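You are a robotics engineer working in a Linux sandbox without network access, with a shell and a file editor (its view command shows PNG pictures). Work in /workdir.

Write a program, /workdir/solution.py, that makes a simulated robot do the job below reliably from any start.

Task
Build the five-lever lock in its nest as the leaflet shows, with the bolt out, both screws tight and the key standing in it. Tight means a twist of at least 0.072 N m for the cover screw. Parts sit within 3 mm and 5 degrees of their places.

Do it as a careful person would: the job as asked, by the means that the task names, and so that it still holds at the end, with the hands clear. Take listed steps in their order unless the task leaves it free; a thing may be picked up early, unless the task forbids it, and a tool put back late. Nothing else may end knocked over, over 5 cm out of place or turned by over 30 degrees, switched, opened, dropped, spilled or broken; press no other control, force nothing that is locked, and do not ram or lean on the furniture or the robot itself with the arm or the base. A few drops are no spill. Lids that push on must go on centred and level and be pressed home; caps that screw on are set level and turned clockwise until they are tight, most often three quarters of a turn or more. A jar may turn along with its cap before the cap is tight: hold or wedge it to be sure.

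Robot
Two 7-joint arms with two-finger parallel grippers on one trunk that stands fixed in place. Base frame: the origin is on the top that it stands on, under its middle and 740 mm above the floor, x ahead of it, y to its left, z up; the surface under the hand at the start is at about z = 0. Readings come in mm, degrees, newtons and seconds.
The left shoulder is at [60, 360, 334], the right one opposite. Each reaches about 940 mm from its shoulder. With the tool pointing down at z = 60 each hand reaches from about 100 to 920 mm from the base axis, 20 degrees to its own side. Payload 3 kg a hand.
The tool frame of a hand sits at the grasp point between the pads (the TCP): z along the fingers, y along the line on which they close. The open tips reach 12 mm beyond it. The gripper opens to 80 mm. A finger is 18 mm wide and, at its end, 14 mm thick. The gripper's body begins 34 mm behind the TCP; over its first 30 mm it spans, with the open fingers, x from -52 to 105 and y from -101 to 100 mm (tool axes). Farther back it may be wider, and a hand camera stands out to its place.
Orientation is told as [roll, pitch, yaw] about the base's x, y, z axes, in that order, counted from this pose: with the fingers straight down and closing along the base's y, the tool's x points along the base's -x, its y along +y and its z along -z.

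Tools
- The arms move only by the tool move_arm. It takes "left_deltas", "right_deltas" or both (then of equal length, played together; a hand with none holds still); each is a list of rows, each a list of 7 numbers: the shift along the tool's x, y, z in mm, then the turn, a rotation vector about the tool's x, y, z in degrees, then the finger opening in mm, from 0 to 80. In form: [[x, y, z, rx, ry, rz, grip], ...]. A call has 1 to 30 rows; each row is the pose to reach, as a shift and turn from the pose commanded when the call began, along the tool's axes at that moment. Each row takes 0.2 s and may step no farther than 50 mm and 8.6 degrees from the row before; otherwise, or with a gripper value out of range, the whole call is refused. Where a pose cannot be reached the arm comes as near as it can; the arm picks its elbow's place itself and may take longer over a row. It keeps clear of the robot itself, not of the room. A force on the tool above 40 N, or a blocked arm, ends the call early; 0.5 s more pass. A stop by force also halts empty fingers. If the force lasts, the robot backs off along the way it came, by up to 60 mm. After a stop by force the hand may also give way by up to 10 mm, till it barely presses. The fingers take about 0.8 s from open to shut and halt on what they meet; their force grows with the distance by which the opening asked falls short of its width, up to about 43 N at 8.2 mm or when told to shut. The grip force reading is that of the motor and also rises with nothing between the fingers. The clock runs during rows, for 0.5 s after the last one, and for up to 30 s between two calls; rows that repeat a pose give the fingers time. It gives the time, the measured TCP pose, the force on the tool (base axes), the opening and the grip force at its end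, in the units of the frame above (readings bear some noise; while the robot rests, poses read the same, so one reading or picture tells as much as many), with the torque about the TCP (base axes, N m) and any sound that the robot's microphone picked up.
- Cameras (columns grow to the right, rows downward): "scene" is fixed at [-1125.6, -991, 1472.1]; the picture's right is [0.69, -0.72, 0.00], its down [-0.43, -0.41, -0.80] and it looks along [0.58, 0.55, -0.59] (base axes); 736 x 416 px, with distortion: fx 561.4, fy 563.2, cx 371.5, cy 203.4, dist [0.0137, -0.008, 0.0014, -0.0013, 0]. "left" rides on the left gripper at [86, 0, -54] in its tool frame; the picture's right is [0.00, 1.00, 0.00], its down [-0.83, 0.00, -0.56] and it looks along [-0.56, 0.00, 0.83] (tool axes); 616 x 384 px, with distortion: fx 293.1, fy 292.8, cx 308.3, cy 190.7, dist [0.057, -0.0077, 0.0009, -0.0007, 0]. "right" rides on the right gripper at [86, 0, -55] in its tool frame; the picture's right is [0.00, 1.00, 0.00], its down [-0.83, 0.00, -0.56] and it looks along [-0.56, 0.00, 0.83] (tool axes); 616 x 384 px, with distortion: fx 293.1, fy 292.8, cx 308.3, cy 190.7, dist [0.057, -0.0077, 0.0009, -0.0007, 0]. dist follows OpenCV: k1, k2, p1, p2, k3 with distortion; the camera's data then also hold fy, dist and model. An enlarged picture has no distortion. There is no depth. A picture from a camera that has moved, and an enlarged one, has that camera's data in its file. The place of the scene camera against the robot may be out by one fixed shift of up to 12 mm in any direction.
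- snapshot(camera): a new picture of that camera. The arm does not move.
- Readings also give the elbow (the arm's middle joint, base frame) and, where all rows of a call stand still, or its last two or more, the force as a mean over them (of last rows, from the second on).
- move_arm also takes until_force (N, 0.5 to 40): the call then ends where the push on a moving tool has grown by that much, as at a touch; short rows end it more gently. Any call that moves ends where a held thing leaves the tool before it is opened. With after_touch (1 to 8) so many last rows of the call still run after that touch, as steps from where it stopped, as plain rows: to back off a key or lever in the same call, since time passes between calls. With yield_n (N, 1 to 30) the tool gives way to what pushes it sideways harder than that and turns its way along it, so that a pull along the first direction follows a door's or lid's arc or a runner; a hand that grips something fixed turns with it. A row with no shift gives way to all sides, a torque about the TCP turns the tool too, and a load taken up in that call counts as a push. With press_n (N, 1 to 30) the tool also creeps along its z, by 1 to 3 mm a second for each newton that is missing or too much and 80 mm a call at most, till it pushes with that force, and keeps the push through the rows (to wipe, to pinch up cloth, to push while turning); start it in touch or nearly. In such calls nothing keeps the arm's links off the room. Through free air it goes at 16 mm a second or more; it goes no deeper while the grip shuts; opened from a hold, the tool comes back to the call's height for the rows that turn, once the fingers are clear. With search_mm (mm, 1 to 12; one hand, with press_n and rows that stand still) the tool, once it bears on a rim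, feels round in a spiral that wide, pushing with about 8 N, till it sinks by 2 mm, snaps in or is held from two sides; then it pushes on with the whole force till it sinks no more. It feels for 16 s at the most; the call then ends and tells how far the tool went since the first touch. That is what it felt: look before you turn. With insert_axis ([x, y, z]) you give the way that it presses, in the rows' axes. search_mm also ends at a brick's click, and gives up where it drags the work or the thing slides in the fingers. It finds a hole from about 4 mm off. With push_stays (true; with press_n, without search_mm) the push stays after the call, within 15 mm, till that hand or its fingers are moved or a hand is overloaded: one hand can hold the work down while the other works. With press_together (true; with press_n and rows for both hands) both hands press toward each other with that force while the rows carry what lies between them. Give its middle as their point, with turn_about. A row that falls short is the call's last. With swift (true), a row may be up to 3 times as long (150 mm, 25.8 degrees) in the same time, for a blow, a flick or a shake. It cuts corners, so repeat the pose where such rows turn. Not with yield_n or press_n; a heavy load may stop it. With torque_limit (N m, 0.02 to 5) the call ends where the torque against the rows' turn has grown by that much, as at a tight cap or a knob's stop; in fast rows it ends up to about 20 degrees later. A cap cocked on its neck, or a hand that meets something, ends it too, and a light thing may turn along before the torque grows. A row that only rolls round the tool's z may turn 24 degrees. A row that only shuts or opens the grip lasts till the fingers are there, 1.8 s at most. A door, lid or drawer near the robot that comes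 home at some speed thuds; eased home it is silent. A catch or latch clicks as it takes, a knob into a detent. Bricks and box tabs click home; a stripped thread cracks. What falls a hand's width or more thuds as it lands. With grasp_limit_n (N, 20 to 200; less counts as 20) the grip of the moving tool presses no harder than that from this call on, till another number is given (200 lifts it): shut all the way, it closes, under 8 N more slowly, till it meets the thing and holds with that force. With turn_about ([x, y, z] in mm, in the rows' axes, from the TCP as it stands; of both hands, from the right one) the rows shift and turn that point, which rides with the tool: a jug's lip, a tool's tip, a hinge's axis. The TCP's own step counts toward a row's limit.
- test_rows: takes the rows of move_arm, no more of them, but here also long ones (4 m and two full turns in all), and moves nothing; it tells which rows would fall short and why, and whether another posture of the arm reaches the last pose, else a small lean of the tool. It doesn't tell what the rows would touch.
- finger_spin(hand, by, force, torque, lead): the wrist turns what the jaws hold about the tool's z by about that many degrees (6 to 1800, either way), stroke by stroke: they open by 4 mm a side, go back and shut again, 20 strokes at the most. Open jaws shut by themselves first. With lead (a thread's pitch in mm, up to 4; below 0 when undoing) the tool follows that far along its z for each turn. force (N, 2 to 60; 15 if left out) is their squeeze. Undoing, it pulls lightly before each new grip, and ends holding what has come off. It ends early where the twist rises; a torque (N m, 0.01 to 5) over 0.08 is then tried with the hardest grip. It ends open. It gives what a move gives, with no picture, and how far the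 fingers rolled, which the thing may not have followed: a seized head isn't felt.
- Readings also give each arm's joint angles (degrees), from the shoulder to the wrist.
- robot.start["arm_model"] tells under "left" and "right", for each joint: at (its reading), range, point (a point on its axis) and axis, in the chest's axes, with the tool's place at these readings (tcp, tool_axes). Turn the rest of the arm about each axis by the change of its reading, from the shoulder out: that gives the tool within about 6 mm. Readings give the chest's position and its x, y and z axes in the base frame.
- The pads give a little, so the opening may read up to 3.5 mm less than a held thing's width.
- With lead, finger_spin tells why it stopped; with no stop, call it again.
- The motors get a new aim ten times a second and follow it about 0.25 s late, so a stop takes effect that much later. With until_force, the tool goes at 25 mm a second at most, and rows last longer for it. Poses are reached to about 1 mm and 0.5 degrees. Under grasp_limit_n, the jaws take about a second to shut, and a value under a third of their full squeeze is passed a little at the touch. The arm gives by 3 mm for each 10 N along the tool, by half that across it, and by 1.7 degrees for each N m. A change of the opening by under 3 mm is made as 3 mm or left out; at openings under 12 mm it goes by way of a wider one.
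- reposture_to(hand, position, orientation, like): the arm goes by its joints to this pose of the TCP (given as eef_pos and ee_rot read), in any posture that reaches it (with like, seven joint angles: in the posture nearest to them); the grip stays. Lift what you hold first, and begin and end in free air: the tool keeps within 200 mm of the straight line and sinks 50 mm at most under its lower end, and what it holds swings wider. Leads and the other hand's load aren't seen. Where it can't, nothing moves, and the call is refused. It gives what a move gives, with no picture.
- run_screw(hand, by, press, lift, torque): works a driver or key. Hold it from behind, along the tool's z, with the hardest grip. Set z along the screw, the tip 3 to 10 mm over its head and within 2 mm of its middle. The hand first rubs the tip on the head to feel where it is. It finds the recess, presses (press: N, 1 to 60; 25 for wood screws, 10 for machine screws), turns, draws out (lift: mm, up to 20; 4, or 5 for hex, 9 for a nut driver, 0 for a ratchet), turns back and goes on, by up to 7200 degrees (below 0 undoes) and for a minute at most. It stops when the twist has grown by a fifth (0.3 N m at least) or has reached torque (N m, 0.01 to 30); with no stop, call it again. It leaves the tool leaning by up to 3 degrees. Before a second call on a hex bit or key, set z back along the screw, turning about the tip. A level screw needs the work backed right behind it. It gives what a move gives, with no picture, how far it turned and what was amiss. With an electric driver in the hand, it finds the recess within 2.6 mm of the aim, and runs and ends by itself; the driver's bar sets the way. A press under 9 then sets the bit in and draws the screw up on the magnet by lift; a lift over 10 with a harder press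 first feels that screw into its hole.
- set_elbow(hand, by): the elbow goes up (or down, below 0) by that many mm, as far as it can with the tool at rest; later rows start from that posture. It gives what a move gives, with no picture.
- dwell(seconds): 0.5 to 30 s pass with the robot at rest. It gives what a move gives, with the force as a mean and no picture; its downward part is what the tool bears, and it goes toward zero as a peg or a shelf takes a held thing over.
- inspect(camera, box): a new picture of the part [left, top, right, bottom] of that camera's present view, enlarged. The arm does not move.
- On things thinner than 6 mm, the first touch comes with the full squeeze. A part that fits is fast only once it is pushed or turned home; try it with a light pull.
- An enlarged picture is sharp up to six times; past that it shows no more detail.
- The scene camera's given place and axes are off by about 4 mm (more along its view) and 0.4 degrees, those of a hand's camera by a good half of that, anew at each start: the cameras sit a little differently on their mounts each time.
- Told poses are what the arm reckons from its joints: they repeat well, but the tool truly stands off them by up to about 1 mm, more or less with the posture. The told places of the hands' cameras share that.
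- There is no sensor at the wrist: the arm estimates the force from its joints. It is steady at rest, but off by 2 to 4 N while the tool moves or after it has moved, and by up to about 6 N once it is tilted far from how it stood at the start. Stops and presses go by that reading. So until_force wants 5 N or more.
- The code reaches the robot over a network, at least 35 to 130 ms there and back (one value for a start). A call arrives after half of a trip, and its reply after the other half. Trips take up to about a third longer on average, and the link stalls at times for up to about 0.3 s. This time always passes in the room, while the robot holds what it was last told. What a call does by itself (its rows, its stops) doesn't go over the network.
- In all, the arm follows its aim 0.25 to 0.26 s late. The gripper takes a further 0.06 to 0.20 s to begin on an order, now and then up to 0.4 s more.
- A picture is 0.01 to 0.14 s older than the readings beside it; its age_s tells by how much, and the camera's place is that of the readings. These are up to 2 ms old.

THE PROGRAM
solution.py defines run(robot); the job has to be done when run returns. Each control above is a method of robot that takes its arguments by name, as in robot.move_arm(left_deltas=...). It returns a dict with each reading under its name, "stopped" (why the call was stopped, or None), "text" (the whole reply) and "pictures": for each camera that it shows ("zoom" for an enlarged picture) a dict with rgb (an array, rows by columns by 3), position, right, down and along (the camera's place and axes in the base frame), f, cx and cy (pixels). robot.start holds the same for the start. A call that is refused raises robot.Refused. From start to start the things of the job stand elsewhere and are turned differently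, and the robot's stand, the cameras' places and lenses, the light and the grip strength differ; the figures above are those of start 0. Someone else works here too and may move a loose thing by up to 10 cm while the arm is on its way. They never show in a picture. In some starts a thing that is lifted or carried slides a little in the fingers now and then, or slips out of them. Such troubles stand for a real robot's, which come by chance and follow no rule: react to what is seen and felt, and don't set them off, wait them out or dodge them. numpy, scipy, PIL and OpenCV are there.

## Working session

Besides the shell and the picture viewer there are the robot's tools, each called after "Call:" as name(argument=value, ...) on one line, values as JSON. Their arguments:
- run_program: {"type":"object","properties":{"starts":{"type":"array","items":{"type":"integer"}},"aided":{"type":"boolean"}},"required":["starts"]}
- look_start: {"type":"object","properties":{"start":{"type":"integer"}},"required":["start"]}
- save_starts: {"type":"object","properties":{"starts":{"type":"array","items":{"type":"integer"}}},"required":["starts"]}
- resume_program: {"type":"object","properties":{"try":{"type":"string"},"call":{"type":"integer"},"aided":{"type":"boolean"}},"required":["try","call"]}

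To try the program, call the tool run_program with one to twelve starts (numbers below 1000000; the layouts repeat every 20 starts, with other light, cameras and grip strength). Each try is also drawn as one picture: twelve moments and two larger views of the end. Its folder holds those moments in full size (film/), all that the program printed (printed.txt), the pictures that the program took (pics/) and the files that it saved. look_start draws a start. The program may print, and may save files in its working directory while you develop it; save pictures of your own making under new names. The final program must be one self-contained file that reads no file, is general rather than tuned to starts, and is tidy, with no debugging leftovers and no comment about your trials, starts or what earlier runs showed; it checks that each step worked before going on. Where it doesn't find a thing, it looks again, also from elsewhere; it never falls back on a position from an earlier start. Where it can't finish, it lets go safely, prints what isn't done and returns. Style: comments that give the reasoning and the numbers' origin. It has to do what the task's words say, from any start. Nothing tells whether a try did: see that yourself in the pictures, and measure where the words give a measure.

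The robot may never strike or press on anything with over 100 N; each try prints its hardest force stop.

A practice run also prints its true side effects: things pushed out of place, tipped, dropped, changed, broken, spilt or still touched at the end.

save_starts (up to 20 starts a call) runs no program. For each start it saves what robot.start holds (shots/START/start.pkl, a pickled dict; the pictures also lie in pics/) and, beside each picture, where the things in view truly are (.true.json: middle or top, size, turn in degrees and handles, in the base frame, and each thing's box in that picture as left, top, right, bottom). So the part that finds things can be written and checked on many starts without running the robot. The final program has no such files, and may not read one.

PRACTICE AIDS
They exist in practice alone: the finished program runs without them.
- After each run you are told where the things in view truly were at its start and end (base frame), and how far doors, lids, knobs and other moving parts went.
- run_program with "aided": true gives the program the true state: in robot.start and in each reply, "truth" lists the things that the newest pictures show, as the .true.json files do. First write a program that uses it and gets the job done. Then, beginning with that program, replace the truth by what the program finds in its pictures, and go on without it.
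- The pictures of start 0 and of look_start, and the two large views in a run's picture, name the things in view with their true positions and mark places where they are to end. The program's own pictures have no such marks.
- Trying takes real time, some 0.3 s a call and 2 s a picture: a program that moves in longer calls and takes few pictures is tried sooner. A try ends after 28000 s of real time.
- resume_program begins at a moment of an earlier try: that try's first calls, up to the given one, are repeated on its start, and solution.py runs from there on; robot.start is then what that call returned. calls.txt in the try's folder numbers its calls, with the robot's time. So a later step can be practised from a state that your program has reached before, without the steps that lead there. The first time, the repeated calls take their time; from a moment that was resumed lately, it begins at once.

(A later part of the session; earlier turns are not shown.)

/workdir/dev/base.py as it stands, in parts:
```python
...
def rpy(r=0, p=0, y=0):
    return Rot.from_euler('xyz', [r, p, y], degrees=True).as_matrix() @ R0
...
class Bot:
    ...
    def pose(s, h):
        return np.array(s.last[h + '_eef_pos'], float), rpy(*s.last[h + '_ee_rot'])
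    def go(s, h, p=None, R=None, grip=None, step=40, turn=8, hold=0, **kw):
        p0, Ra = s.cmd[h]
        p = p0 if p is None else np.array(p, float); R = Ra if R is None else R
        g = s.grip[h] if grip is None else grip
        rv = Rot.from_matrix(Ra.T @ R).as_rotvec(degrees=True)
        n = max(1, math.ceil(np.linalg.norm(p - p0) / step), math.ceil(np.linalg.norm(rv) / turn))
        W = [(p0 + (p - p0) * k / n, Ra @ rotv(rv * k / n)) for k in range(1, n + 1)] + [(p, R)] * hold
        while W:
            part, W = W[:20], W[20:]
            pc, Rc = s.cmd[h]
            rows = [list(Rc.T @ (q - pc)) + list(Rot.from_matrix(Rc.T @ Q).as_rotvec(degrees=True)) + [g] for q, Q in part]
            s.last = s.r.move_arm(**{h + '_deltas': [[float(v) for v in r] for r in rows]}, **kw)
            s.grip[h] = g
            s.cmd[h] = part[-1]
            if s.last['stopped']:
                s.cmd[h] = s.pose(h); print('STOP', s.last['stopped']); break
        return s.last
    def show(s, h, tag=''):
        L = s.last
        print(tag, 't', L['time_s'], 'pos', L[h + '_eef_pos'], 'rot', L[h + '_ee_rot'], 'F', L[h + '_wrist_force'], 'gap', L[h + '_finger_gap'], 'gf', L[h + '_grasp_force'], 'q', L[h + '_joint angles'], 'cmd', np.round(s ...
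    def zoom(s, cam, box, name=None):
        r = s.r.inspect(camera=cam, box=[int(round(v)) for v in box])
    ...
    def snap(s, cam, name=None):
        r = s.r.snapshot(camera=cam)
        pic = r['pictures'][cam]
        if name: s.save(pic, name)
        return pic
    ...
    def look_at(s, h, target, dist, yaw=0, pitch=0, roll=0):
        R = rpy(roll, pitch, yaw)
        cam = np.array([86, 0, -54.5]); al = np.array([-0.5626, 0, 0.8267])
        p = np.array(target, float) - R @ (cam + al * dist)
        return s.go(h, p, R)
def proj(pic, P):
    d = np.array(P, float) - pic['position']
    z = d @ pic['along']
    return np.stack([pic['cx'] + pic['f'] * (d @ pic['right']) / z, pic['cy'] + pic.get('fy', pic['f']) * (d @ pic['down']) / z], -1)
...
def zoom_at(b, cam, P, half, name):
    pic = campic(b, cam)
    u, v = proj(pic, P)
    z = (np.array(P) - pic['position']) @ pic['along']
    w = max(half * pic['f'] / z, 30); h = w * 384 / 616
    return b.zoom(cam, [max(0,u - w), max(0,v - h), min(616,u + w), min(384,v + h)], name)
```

View /workdir/pics/a.png

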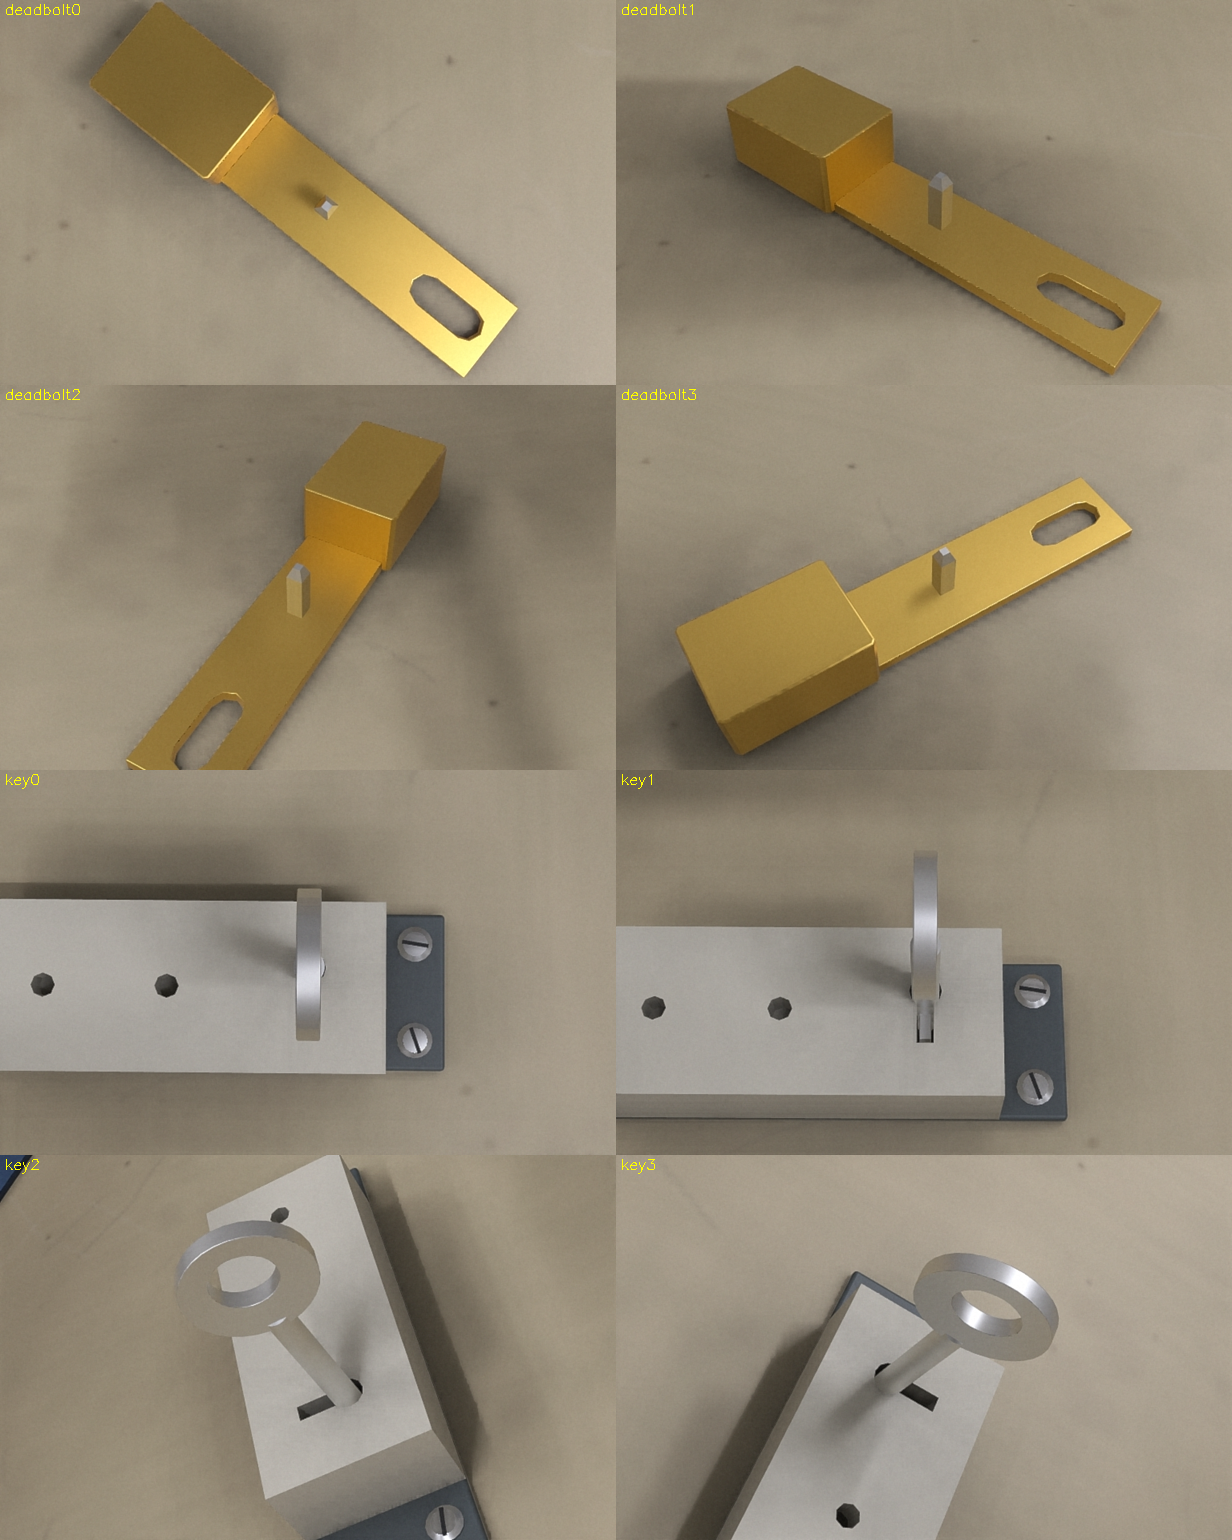

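View /workdir/pics/b.png

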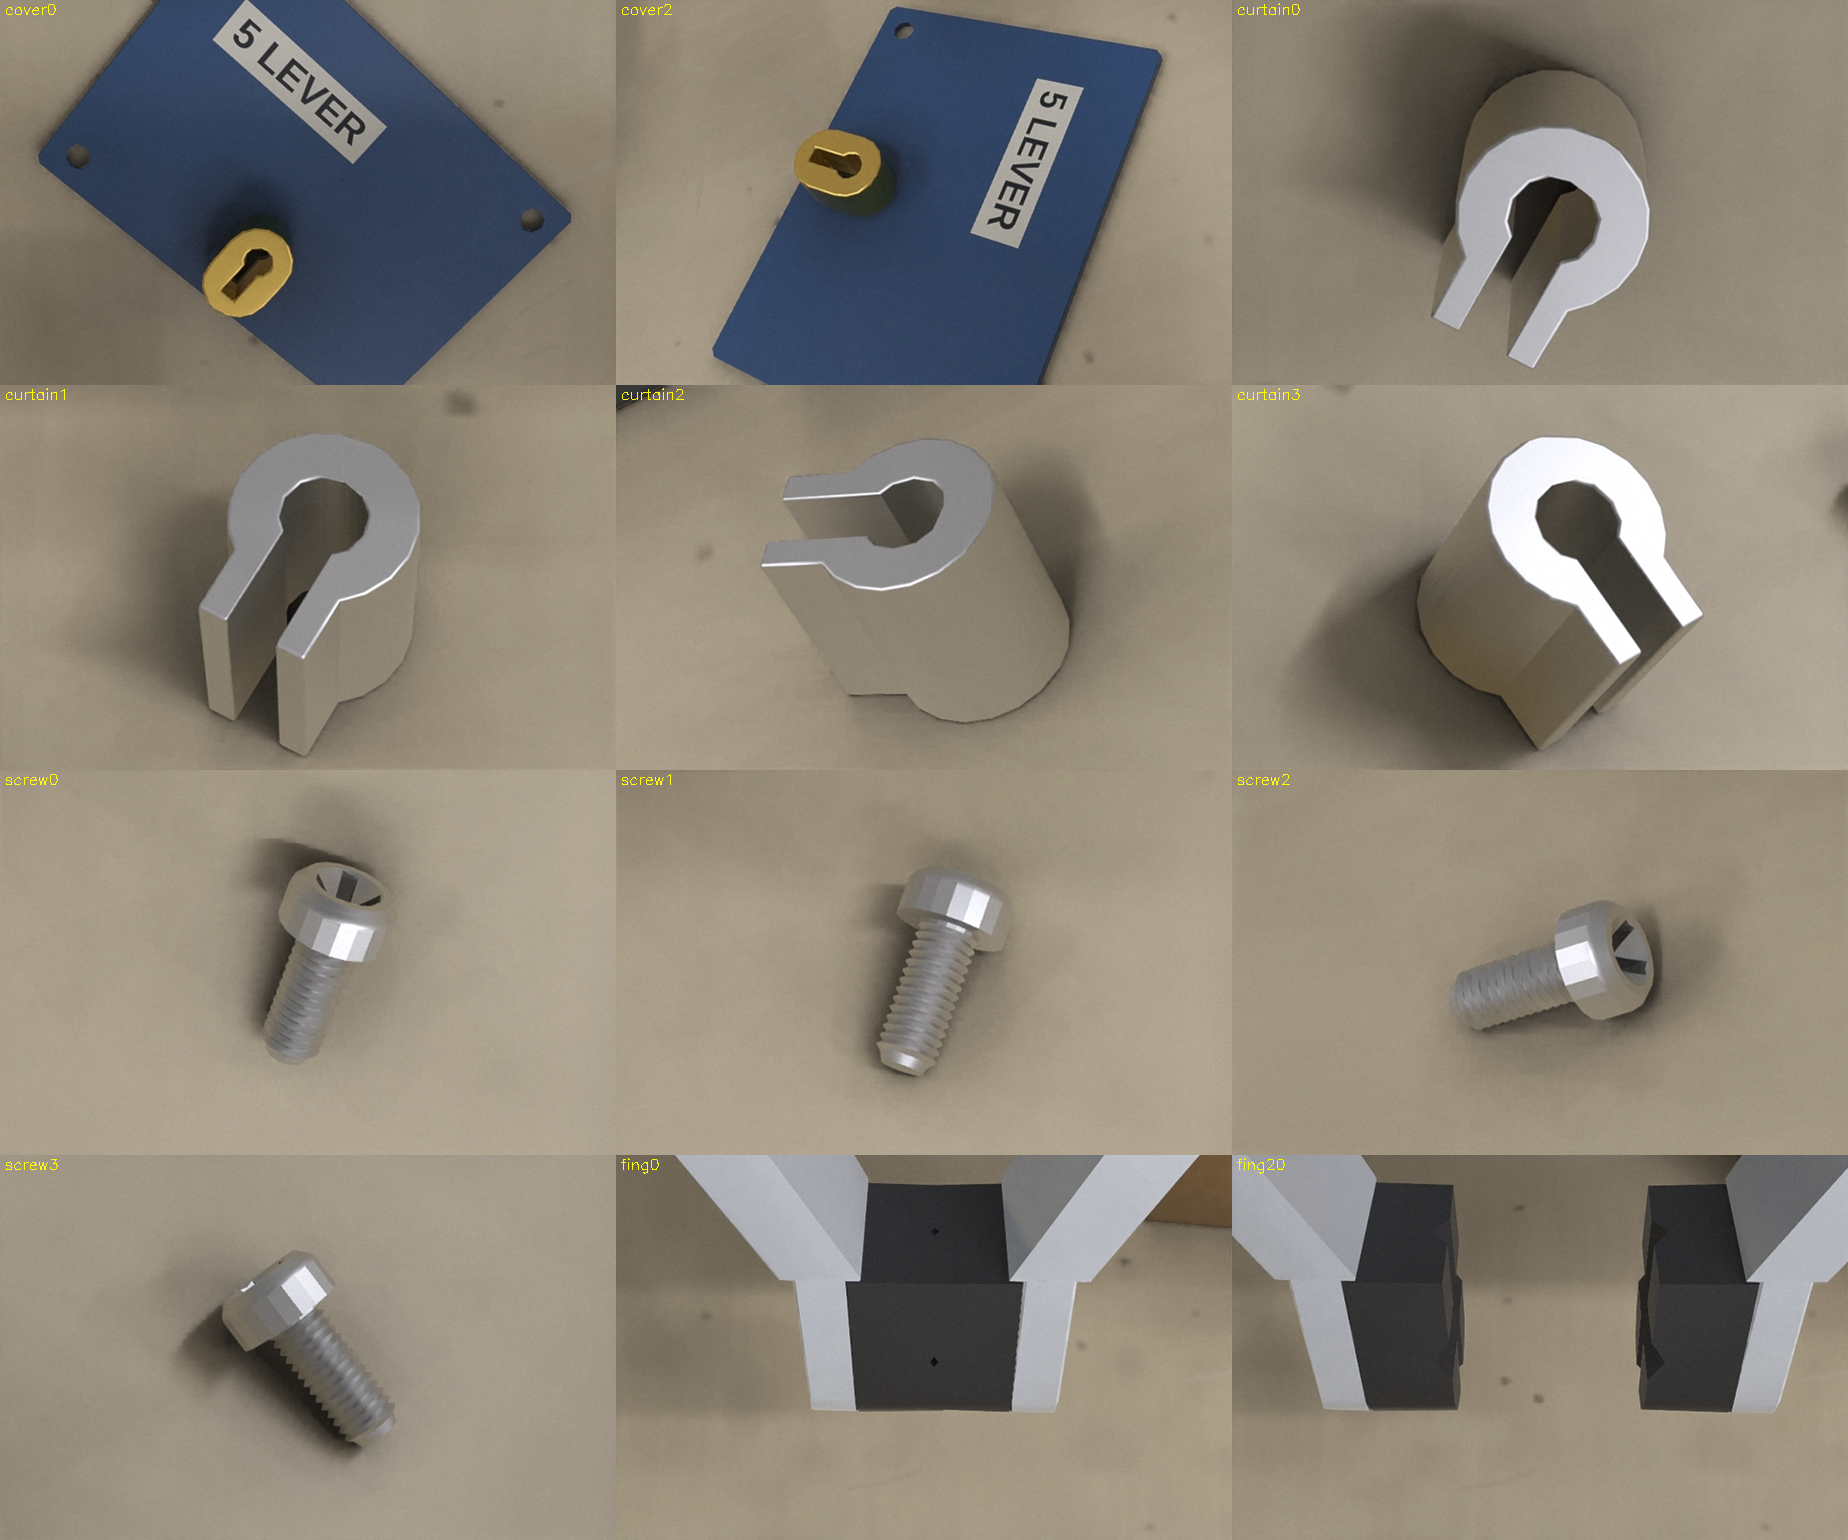

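```bash
cd /workdir && cat > dev/rect.py <<'EOF'
import sys, pickle, glob, numpy as np, cv2
sys.path.insert(0,'/workdir/dev')
from base import *
def load(f): return pickle.load(open(f,'rb'))['pic']
def rect(pic, c, yaw, z, xr, yr, S=8, grid=5, label=''):
    a=np.radians(yaw); u=np.array([np.cos(a),np.sin(a),0]); v=np.array([-np.sin(a),np.cos(a),0])
    X,Y=np.meshgrid(np.arange(xr[0],xr[1],1/S),np.arange(yr[1],yr[0],-1/S))
    P=np.array([c[0],c[1],z])+X[...,None]*u+Y[...,None]*v
    uv=proj(pic,P).astype(np.float32)
    im=cv2.remap(pic['rgb'],uv[...,0],uv[...,1],cv2.INTER_CUBIC)[...,::-1].copy()
    if grid:
        o=im.copy()
        for x in range(int(np.ceil(xr[0]/grid))*grid,int(xr[1]),grid):
            px=int(round((x-xr[0])*S)); cv2.line(o,(px,0),(px,im.shape[0]),(0,255,0),1)
        for y in range(int(np.ceil(yr[0]/grid))*grid,int(yr[1]),grid):
            py=int(round((yr[1]-y)*S)); cv2.line(o,(0,py),(im.shape[1],py),(0,255,0),1)
        im=cv2.addWeighted(im,0.75,o,0.25,0)
        for x in range(int(np.ceil(xr[0]/grid/2))*grid*2,int(xr[1]),grid*2): cv2.putText(im,str(x),(int((x-xr[0])*S)+2,10),0,0.35,(0,255,255),1)
        for y in range(int(np.ceil(yr[0]/grid/2))*grid*2,int(yr[1]),grid*2): cv2.putText(im,str(y),(0,int((yr[1]-y)*S)-2),0,0.35,(0,255,255),1)
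    cv2.putText(im,label,(30,25),0,0.5,(255,255,255),1)
    return im
def stack(ims, cols, out):
    h=max(i.shape[0] for i in ims); w=max(i.shape[1] for i in ims); rows=(len(ims)+cols-1)//cols
    W=np.zeros((rows*h,cols*w,3),np.uint8)
    for k,i in enumerate(ims): W[k//cols*h:k//cols*h+i.shape[0],k%cols*w:k%cols*w+i.shape[1]]=i
    cv2.imwrite(out,W)
EOF
python3 - <<'EOF'
import sys; sys.path.insert(0,'/workdir/dev')
from rect import *
a=load('runs/004_start1/casez.pkl'); b=load('runs/004_start1/case2z.pkl')
stack([rect(p,(303,98),-90,z,(-65,65),(-48,48),6,5,str(z)) for z in (32.5,11) for p in (a,b)],2,'pics/a.png')
EOF
```

```text
(no output)
```

View /workdir/pics/a.png

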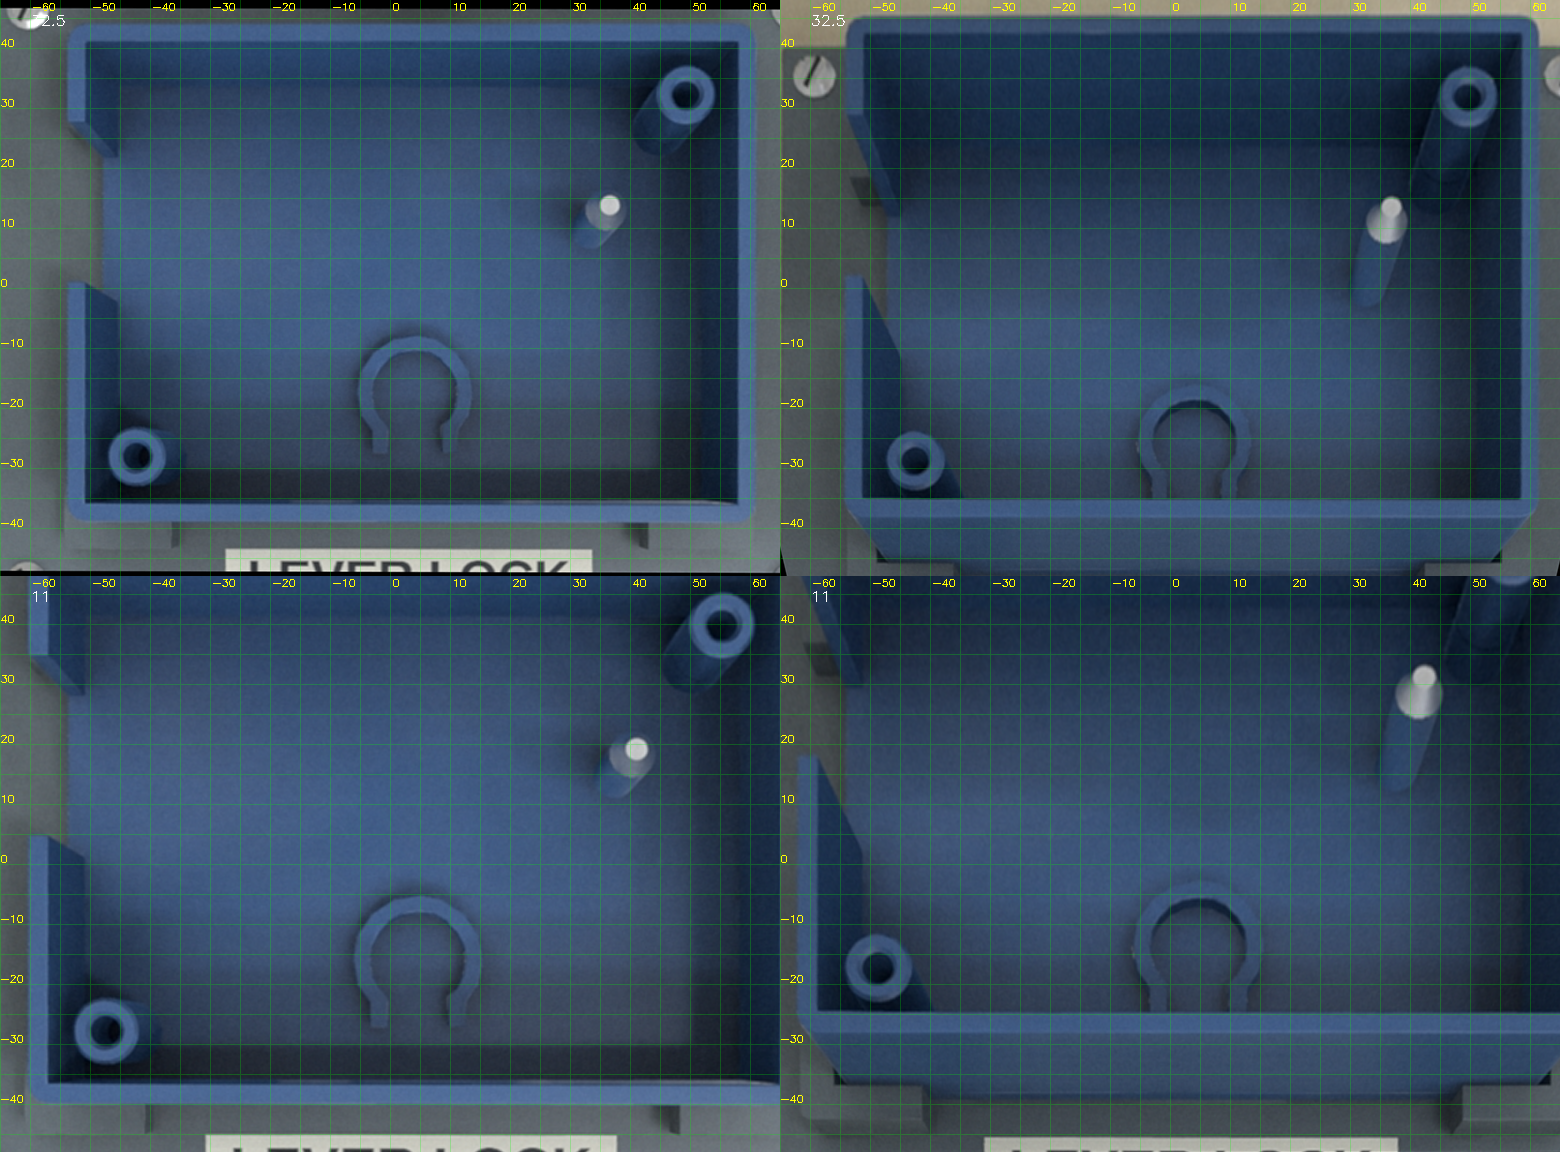

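```bash
cd /workdir && python3 - <<'EOF'
s=open('dev/base.py').read()
s=s.replace("""                s.cmd[h] = s.pose(h); print('STOP', s.last['stopped']); break
""","""                s.cmd[h] = s.pose(h); print('STOP', s.last['stopped']); break
            pm, Rm = s.pose(h)
            if np.linalg.norm(pm - s.cmd[h][0]) > 4 or Rot.from_matrix(Rm.T @ s.cmd[h][1]).magnitude() > 0.03:
                print('SHORT', np.round(pm - s.cmd[h][0], 1), [l for l in s.last['text'].split('\\n') if not l.startswith(('left', 'right', 'chest', 'time'))]); s.cmd[h] = (pm, Rm)
""")
s+='''
def rows_to(b, h, poses, g=80):
    pc, Rc = b.cmd[h]
    return [[float(v) for v in list(Rc.T @ (np.array(q, float) - pc)) + list(Rot.from_matrix(Rc.T @ Q).as_rotvec(degrees=True)) + [g]] for q, Q in poses]
def extra(r):
    return [l for l in r['text'].split('\\n') if not l.startswith(('left_', 'right_', 'chest', 'time_s'))]
'''
open('dev/base.py','w').write(s)
EOF
cat > dev/e1.py <<'EOF'
def run(robot):
    b = Bot(robot)
    b.go('right', [450, -250, 250]); b.go('left', [450, 300, 330]); b.go('left', [380, 300, 250])
    for h, p in [('right', (57, -175)), ('left', (57, -175)), ('right', (130, 31)), ('left', (260, 354)),('left', (146, 143))]:
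        for yaw in (0, 90, -90, 179):
            t=time.time()
            r = robot.test_rows(**{h + '_deltas': rows_to(b, h, [((p[0], p[1], 100), rpy(0, 0, yaw)), ((p[0], p[1], 14), rpy(0, 0, yaw))])})
            print(h, p, yaw, round(time.time()-t,1), r['text'][:330])
    print({k:v for k,v in r.items() if k not in ('truth','pictures')})
    h = 'right'
    b.go(h, [303, 98, 70], rpy(0, 0, 90)); b.show(h)
    robot.dwell(seconds=1); b.last = robot.dwell(seconds=0.5); b.show(h)
    for d in ([0.3, 0, 0], [0.3, 0, 0], [0.3, 0, 0], [-0.3, 0, 0], [-0.3, 0, 0], [-0.3, 0, 0], [0, 0.5, 0], [0, -0.5, 0], [0, 0, -10], [0, 0, -10], [0, 0, 20], [0, 0, -20]):
        b.go(h, b.cmd[h][0] + d, step=5); L = b.last; print(d, np.round(np.array(L[h + '_eef_pos']) - b.cmd[h][0], 1), L[h + '_ee_rot'], L[h+'_wrist_force'], L[h+'_ft_torque'])
EOF
cat dev/base.py dev/e1.py > solution.py
```

```text
(no output)
```

Call:
run_program(starts=[1])

```text
start 1: the program ran to its end; ended at 22 s after 38 calls; force stops 0; side effects: none; picture: runs/006_start1/film.png
truly, at the start (base frame, mm): deadbolt middle [372.0, -292.0, 9.0], turned -58.0 degrees; red-dot lever middle [310.0, 298.0, 13.0], turned 2.0 degrees; green-dot lever middle [310.0, 467.0, 13.0], turned -3.0 degrees; white-dot lever middle [310.0, 241.0, 13.0], turned 1.0 degrees; blue-dot lever middle [310.0, 413.0, 13.0], turned -1.0 degrees; black-dot lever middle [310.0, 354.0, 13.0], turned 3.0 degrees; keyhole curtain middle [164.0, 197.0, 9.0], turned 74.0 degrees; lock cover middle [57.0, -175.0, 7.0], turned 55.0 degrees; lever key middle [266.0, -273.0, 41.0], turned -90.0 degrees; leaflet middle [552.0, 240.0, 133.0], turned -91.0 degrees; yellow screwdriver middle [446.0, -92.0, 15.0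], turned -91.0 degrees; stock carton middle [650.0, -340.0, 45.0], turned -95.0 degrees; lock case middle [303.0, 98.0, 20.0], turned -90.0 degrees
truly, at the end (base frame, mm): deadbolt middle [372.0, -292.0, 9.0], turned -58.0 degrees; red-dot lever middle [310.0, 298.0, 13.0], turned 2.0 degrees; green-dot lever middle [310.0, 467.0, 13.0], turned -3.0 degrees; white-dot lever middle [310.0, 241.0, 13.0], turned 1.0 degrees; blue-dot lever middle [310.0, 413.0, 13.0], turned -1.0 degrees; black-dot lever middle [310.0, 354.0, 13.0], turned 3.0 degrees; keyhole curtain middle [164.0, 197.0, 9.0], turned 74.0 degrees; lock cover middle [57.0, -175.0, 7.0], turned 55.0 degrees; lever key middle [266.0, -273.0, 41.0], turned -90.0 degrees; lock case middle [303.0, 98.0, 20.0], turned -90.0 degrees; yellow screwdriver middle [446.0, -92.0, 15.0], turned -91.0 degrees; leaflet middle [552.0, 240.0, 133.0], turned -91.0 degrees
, 143) 0 0.2 left hand would fall short: row 1, 2 (row 1: joint 2, 4 at its end (1 is at the shoulder); short by 170.0 mm and 0.0 degrees; another posture of the arm reaches the last pose)
left (146, 143) 90 0.2 left hand would fall short: row 1, 2 (row 1: joint 2, 4 at its end (1 is at the shoulder); short by 170.0 mm and 48.0 degrees; another posture of the arm reaches the last pose)
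left (146, 143) -90 0.3 left hand would fall short: row 1, 2 (row 1: joint 2, 4 at its end (1 is at the shoulder); short by 170.0 mm and 48.0 degrees; another posture of the arm reaches the last pose)
left (146, 143) 179 0.5 left hand would fall short: row 1, 2 (row 1: joint 2, 4 at its end (1 is at the shoulder); short by 168.0 mm and 94.0 degrees; another posture of the arm reaches the last pose)
{'stopped': None, 'text': 'left hand would fall short: row 1, 2 (row 1: joint 2, 4 at its end (1 is at the shoulder); short by 168.0 mm and 94.0 degrees; another posture of the arm reaches the last pose)', 'left hand would fall short': 'row 1, 2 (row 1: joint 2, 4 at its end (1 is at the shoulder); short by 168.0 mm and 94.0 degrees; another posture of the arm reaches the last pose)'}
 t 8.8 pos [303.2, 98.5, 69.6] rot [0.2, -0.1, 89.9] F [-1.3, -1.3, 0.3] gap 79.9 gf 0.0 q [42.1, 24.2, 18.0, 132.6, -16.6, 25.2, -16.2] cmd [303.  98.  70.]
 t 11.6 pos [302.8, 98.3, 69.4] rot [0.2, 0.0, 89.9] F [-0.4, -0.9, 0.1] gap 79.9 gf 0.1 q [42.2, 24.2, 17.9, 132.6, -16.7, 25.3, -16.1] cmd [303.  98.  70.]
[0.3, 0, 0] [-0.5  0.3 -0.6] [0.2, 0.0, 89.9] [-0.5, -0.9, 0.0] [0.14, -0.2, 0.16]
[0.3, 0, 0] [ 0.4  0.3 -0.5] [0.2, 0.0, 89.9] [-1.5, -0.3, 0.3] [0.04, -0.22, 0.15]
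[0.3, 0, 0] [-0.   0.4 -0.5] [0.2, 0.0, 89.9] [-1.4, -0.2, 0.3] [0.04, -0.22, 0.15]
[-0.3, 0, 0] [ 0.3  0.4 -0.5] [0.2, 0.0, 89.9] [-1.5, -0.3, 0.2] [0.04, -0.24, 0.15]
[-0.3, 0, 0] [ 0.6  0.4 -0.5] [0.2, 0.0, 89.9] [-1.5, -0.2, 0.4] [0.05, -0.23, 0.14]
[-0.3, 0, 0] [-0.2 -0.1 -0.6] [0.2, 0.0, 89.9] [-0.4, -0.2, 0.5] [0.18, -0.1, 0.19]
[0, 0.5, 0] [-0.2 -0.6 -0.5] [0.2, 0.0, 89.9] [-0.4, -0.2, 0.7] [0.2, -0.09, 0.18]
[0, -0.5, 0] [-0.2 -0.1 -0.5] [0.2, 0.0, 89.9] [-0.5, -0.2, 0.5] [0.2, -0.1, 0.19]
[0, 0, -10] [ 0.1  0.1 -0.3] [0.2, 0.0, 89.9] [-0.9, -0.7, 0.5] [0.18, -0.22, 0.1]
[0, 0, -10] [-0.1  0.5 -0.5] [0.2, 0.0, 90.0] [0.4, -0.7, 1.2] [-0.14, -0.1, 0.08]
[0, 0, 20] [ 0.   0.  -0.5] [0.2, 0.0, 89.9] [0.0, -0.7, -1.2] [-0.05, -0.19, 0.03]
[0, 0, -20] [ 0.1  0.1 -0.2] [0.2, 0.0, 89.9] [0.1, -0.2, 1.3] [-0.01, -0.29, 0.16]
```

```bash
cd /workdir; cat $(ls -d runs/* | tail -1)/printed.txt | cut -c1-400
```

```text
right (57, -175) 0 0.2 right hand would fall short: row 1, 2 (row 1: joint 2, 4 at its end (1 is at the shoulder); short by 225.0 mm and 0.0 degrees; no clear posture reaches the last pose from here; it does with the tool turned by [-30.0, 0.0, 0.0] degrees about the base axes)
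right (57, -175) 90 0.2 right hand would fall short: row 1, 2 (row 1: joint 2, 4 at its end (1 is at the shoulder); short by 224.0 mm and 47.0 degrees; no clear posture reaches the last pose from here; it does with the tool turned by [-21.0, -21.0, 0.0] degrees about the base axes)
right (57, -175) -90 0.3 right hand would fall short: row 1, 2 (row 1: joint 2, 4 at its end (1 is at the shoulder); short by 224.0 mm and 47.0 degrees; another posture of the arm reaches the last pose)
right (57, -175) 179 0.4 right hand would fall short: row 1, 2 (row 1: joint 2, 4 at its end (1 is at the shoulder); short by 225.0 mm and 94.0 degrees; no clear posture reaches the last pose from here; it does with the tool turned by [-22.0, -21.0, 0.0] degrees about the base axes)
left (57, -175) 0 0.5 left hand would fall short: row 1, 2 (row 1: the arm would meet the robot's body; short by 23.0 mm and 0.0 degrees; no clear posture reaches the last pose from here; it does with the tool turned by [-30.0, 0.0, 0.0] degrees about the base axes)
left (57, -175) 90 0.5 left hand would fall short: row 1, 2 (row 1: the arm would meet the robot's body; short by 145.0 mm and 22.0 degrees; no clear posture reaches the last pose from here; it does with the tool turned by [-30.0, 0.0, 0.0] degrees about the base axes)
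left (57, -175) -90 0.4 left hand would fall short: row 1 (row 1: the arm would meet the other arm; short by 5.0 mm and 1.0 degrees; another posture of the arm reaches the last pose)
left (57, -175) 179 0.4 left hand would fall short: row 1, 2 (row 1: the arm would meet the robot's body; short by 260.0 mm and 79.0 degrees; no clear posture reaches the last pose from here; it does with the tool turned by [-22.0, -21.0, 0.0] degrees about the base axes)
right (130, 31) 0 0.5 right hand would fall short: row 2 (row 2: the arm would meet the robot's body; short by 22.0 mm and 0.0 degrees; no clear posture reaches the last pose from here; it does with the tool turned by [-15.0, 0.0, 0.0] degrees about the base axes)
right (130, 31) 90 0.5 every row is in reach
right (130, 31) -90 0.5 right hand would fall short: row 1, 2 (row 1: the arm would meet the robot's body; short by 35.0 mm and 7.0 degrees; no clear posture reaches the last pose from here; it does with the tool turned by [0.0, 15.0, 0.0] degrees about the base axes)
right (130, 31) 179 0.6 every row is in reach
left (260, 354) 0 0.2 left hand would fall short: row 1, 2 (row 1: the arm would meet the robot's body; short by 100.0 mm and 0.0 degrees; no clear posture reaches the last pose from here; it does with the tool turned by [-11.0, 11.0, 0.0] degrees about the base axes)
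left (260, 354) 90 0.3 left hand would fall short: row 1, 2 (row 1: the arm would meet the robot's body; short by 99.0 mm and 45.0 degrees; no clear posture reaches the last pose from here; it does with the tool turned by [-11.0, 11.0, 0.0] degrees about the base axes)
left (260, 354) -90 0.3 left hand would fall short: row 1, 2 (row 1: the arm would meet the robot's body; short by 106.0 mm and 48.0 degrees; no clear posture reaches the last pose from here; it does with the tool turned by [0.0, 15.0, 0.0] degrees about the base axes)
left (260, 354) 179 0.4 left hand would fall short: row 1, 2 (row 1: the arm would meet the robot's body; short by 99.0 mm and 89.0 degrees; another posture of the arm reaches the last pose)
left (146, 143) 0 0.2 left hand would fall short: row 1, 2 (row 1: joint 2, 4 at its end (1 is at the shoulder); short by 170.0 mm and 0.0 degrees; another posture of the arm reaches the last pose)
left (146, 143) 90 0.2 left hand would fall short: row 1, 2 (row 1: joint 2, 4 at its end (1 is at the shoulder); short by 170.0 mm and 48.0 degrees; another posture of the arm reaches the last pose)
left (146, 143) -90 0.3 left hand would fall short: row 1, 2 (row 1: joint 2, 4 at its end (1 is at the shoulder); short by 170.0 mm and 48.0 degrees; another posture of the arm reaches the last pose)
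left (146, 143) 179 0.5 left hand would fall short: row 1, 2 (row 1: joint 2, 4 at its end (1 is at the shoulder); short by 168.0 mm and 94.0 degrees; another posture of the arm reaches the last pose)
{'stopped': None, 'text': 'left hand would fall short: row 1, 2 (row 1: joint 2, 4 at its end (1 is at the shoulder); short by 168.0 mm and 94.0 degrees; another posture of the arm reaches the last pose)', 'left hand would fall short': 'row 1, 2 (row 1: joint 2, 4 at its end (1 is at the shoulder); short by 168.0 mm and 94.0 degrees; another posture of the arm reaches the last pose)'}
 t 8.8 pos [303.2, 98.5, 69.6] rot [0.2, -0.1, 89.9] F [-1.3, -1.3, 0.3] gap 79.9 gf 0.0 q [42.1, 24.2, 18.0, 132.6, -16.6, 25.2, -16.2] cmd [303.  98.  70.]
 t 11.6 pos [302.8, 98.3, 69.4] rot [0.2, 0.0, 89.9] F [-0.4, -0.9, 0.1] gap 79.9 gf 0.1 q [42.2, 24.2, 17.9, 132.6, -16.7, 25.3, -16.1] cmd [303.  98.  70.]
[0.3, 0, 0] [-0.5  0.3 -0.6] [0.2, 0.0, 89.9] [-0.5, -0.9, 0.0] [0.14, -0.2, 0.16]
[0.3, 0, 0] [ 0.4  0.3 -0.5] [0.2, 0.0, 89.9] [-1.5, -0.3, 0.3] [0.04, -0.22, 0.15]
[0.3, 0, 0] [-0.   0.4 -0.5] [0.2, 0.0, 89.9] [-1.4, -0.2, 0.3] [0.04, -0.22, 0.15]
[-0.3, 0, 0] [ 0.3  0.4 -0.5] [0.2, 0.0, 89.9] [-1.5, -0.3, 0.2] [0.04, -0.24, 0.15]
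[-0.3, 0, 0] [ 0.6  0.4 -0.5] [0.2, 0.0, 89.9] [-1.5, -0.2, 0.4] [0.05, -0.23, 0.14]
[-0.3, 0, 0] [-0.2 -0.1 -0.6] [0.2, 0.0, 89.9] [-0.4, -0.2, 0.5] [0.18, -0.1, 0.19]
[0, 0.5, 0] [-0.2 -0.6 -0.5] [0.2, 0.0, 89.9] [-0.4, -0.2, 0.7] [0.2, -0.09, 0.18]
[0, -0.5, 0] [-0.2 -0.1 -0.5] [0.2, 0.0, 89.9] [-0.5, -0.2, 0.5] [0.2, -0.1, 0.19]
[0, 0, -10] [ 0.1  0.1 -0.3] [0.2, 0.0, 89.9] [-0.9, -0.7, 0.5] [0.18, -0.22, 0.1]
[0, 0, -10] [-0.1  0.5 -0.5] [0.2, 0.0, 90.0] [0.4, -0.7, 1.2] [-0.14, -0.1, 0.08]
[0, 0, 20] [ 0.   0.  -0.5] [0.2, 0.0, 89.9] [0.0, -0.7, -1.2] [-0.05, -0.19, 0.03]
[0, 0, -20] [ 0.1  0.1 -0.2] [0.2, 0.0, 89.9] [0.1, -0.2, 1.3] [-0.01, -0.29, 0.16]
```

```bash
cd /workdir && python3 - <<'EOF'
import sys,pickle; sys.path.insert(0,'dev')
from base import *
for s in range(0,20,3):
    d=pickle.load(open(f'shots/{s}/start.pkl','rb'))
    for h in ('left','right'):
        p=np.array(d[h+'_eef_pos']); R=rpy(*d[h+'_ee_rot']); c=d['pictures'][h]
        print(s,h,np.round(R.T@(c['position']-p),1),np.round(R.T@c['along'],4),np.round(R.T@c['right'],4),c['f'],c['fy'],c['cx'],c['cy'],c['dist'],c['rgb'].shape)
EOF
cat > dev/e1.py <<'EOF'
def run(robot):
    b = Bot(robot)
    b.go('right', [450, -200, 250]); b.go('left', [450, 400, 330]); b.go('left', [380, 500, 250])
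    h = 'right'
    b.look_at(h, [303, 98, 20], 170, yaw=0, pitch=0)
    for g in (80, 50, 24, 6):
        b.go(h, grip=g, hold=5); b.show(h)
        b.snap(h, 'F%d' % g)
        for sg in (-1, 1):
            p, R = b.pose(h)
            zoom_at(b, h, p + R @ [5, sg * (g / 2 + 6), 0], 24, 'F%d_%d' % (g, sg))
    b.go(h, grip=80, hold=4)
    for k, (yaw, pitch) in enumerate([(0, 0), (0, 30), (60, 0), (120, 0), (175, 0), (175, 25), (90, 25), (90, -15), (0, -15), (-60, 0), (-100, 0)]):
        b.look_at(h, [303, 98, 20], 185, yaw=yaw, pitch=pitch); b.show(h)
        zoom_at(b, h, [303, 98, 22], 80 if abs(yaw) % 175 == 0 else 105, 'case%d' % k)
        if k in (0, 1, 2, 7):
            zoom_at(b, h, [303 - 21, 98, 13], 25, 'seat%d' % k); zoom_at(b, h, [303 + 20, 98 - 40, 25], 30, 'piv%d' % k)
    b.go(h, [400, -100, 150], rpy())
    for k, (yaw, pitch) in enumerate([(0, 30), (40, 10), (90, 10), (170, 20)]):
        b.look_at(h, [172, -69, 5], 190, yaw=yaw, pitch=pitch); b.show(h)
        zoom_at(b, h, [172, -69, 5], 100, 'cover%d' % k)
        zoom_at(b, h, [154, -52, 10], 30, 'boss%d' % k)
    b.go(h, [400, -100, 200], rpy(0, 0, 90)); b.go(h, [450, -200, 200], rpy())
    h = 'left'
    for y in (468, 413, 354, 298, 241):
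        for k, (yaw, pitch) in enumerate([(0, 34), (0, 12)]):
            b.look_at(h, [310, y, 13], 165, yaw=yaw, pitch=pitch); b.show(h)
            zoom_at(b, h, [310, y, 13], 58, 'lev%d_%d' % (y, k))
    b.go(h, [360, 200, 200], rpy(0, 10, -60))
    b.look_at(h, [310, 241, 13], 170, yaw=-70, pitch=-15); b.show(h); zoom_at(b, h, [310, 241, 13], 50, 'lev241_2')
    b.go(h, [420, 200, 250], rpy(0, 10, -90)); b.go(h, [400, 100, 250], rpy(0, 0, -170)); b.go(h, [400, 100, 250], rpy(0, -30, -170)); b.show(h); b.snap(h, 'mast')
EOF
cat dev/base.py dev/e1.py > solution.py
```

```text
0 left [ 86.    0.  -55.6] [-0.5631 -0.0009  0.8264] [-0.0016  1.      0.    ] 293.1 292.8 308.3 190.7 [ 0.057  -0.0077  0.0009 -0.0007  0.    ] (384, 616, 3)
0 right [ 85.6  -0.8 -54.5] [-5.622e-01 -1.000e-04  8.270e-01] [-4.e-04  1.e+00 -1.e-04] 293.1 292.8 308.3 190.7 [ 0.057  -0.0077  0.0009 -0.0007  0.    ] (384, 616, 3)
3 left [ 85.5  -0.1 -55.5] [-0.5615 -0.0013  0.8274] [-1.4e-03  1.0e+00  7.0e-04] 293.1 292.8 308.3 190.7 [ 0.057  -0.0077  0.0009 -0.0007  0.    ] (384, 616, 3)
3 right [ 86.1   0.2 -54.7] [-0.561  -0.0017  0.8278] [-0.0014  1.      0.0011] 293.1 292.8 308.3 190.7 [ 0.057  -0.0077  0.0009 -0.0007  0.    ] (384, 616, 3)
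6 left [ 85.7   0.3 -55.8] [-0.5635 -0.0014  0.8262] [-3.0e-04  1.0e+00  1.4e-03] 293.1 292.8 308.3 190.7 [ 0.057  -0.0077  0.0009 -0.0007  0.    ] (384, 616, 3)
6 right [ 85.9  -1.  -54.4] [-5.638e-01 -8.000e-04  8.259e-01] [-4.e-04  1.e+00  7.e-04] 293.1 292.8 308.3 190.7 [ 0.057  -0.0077  0.0009 -0.0007  0.    ] (384, 616, 3)
9 left [ 85.2   0.2 -55.7] [-0.5637 -0.0011  0.826 ] [-2.0e-04  1.0e+00  1.2e-03] 293.1 292.8 308.3 190.7 [ 0.057  -0.0077  0.0009 -0.0007  0.    ] (384, 616, 3)
9 right [ 86.5  -0.5 -54.5] [-5.633e-01 -7.000e-04  8.263e-01] [1.e-04 1.e+00 8.e-04] 293.1 292.8 308.3 190.7 [ 0.057  -0.0077  0.0009 -0.0007  0.    ] (384, 616, 3)
12 left [ 86.4  -0.3 -55.3] [-5.620e-01  8.000e-04  8.272e-01] [ 7.e-04  1.e+00 -4.e-04] 293.1 292.8 308.3 190.7 [ 0.057  -0.0077  0.0009 -0.0007  0.    ] (384, 616, 3)
12 right [ 85.2   0.3 -54.4] [-5.621e-01  1.000e-04  8.270e-01] [2.e-04 1.e+00 0.e+00] 293.1 292.8 308.3 190.7 [ 0.057  -0.0077  0.0009 -0.0007  0.    ] (384, 616, 3)
15 left [ 85.7   0.4 -55.5] [-0.5635  0.0015  0.8261] [ 0.001   1.     -0.0012] 293.1 292.8 308.3 190.7 [ 0.057  -0.0077  0.0009 -0.0007  0.    ] (384, 616, 3)
15 right [ 85.8  -0.7 -54.6] [-0.5634  0.002   0.8262] [ 0.0015  1.     -0.0014] 293.1 292.8 308.3 190.7 [ 0.057  -0.0077  0.0009 -0.0007  0.    ] (384, 616, 3)
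18 left [ 85.5  -0.4 -55.8] [-0.5621  0.001   0.827 ] [-6.0e-04  1.0e+00 -1.6e-03] 293.1 292.8 308.3 190.7 [ 0.057  -0.0077  0.0009 -0.0007  0.    ] (384, 616, 3)
18 right [ 85.6   0.6 -54.4] [-5.620e-01  4.000e-04  8.271e-01] [-4.e-04  1.e+00 -8.e-04] 293.1 292.8 308.3 190.7 [ 0.057  -0.0077  0.0009 -0.0007  0.    ] (384, 616, 3)
```

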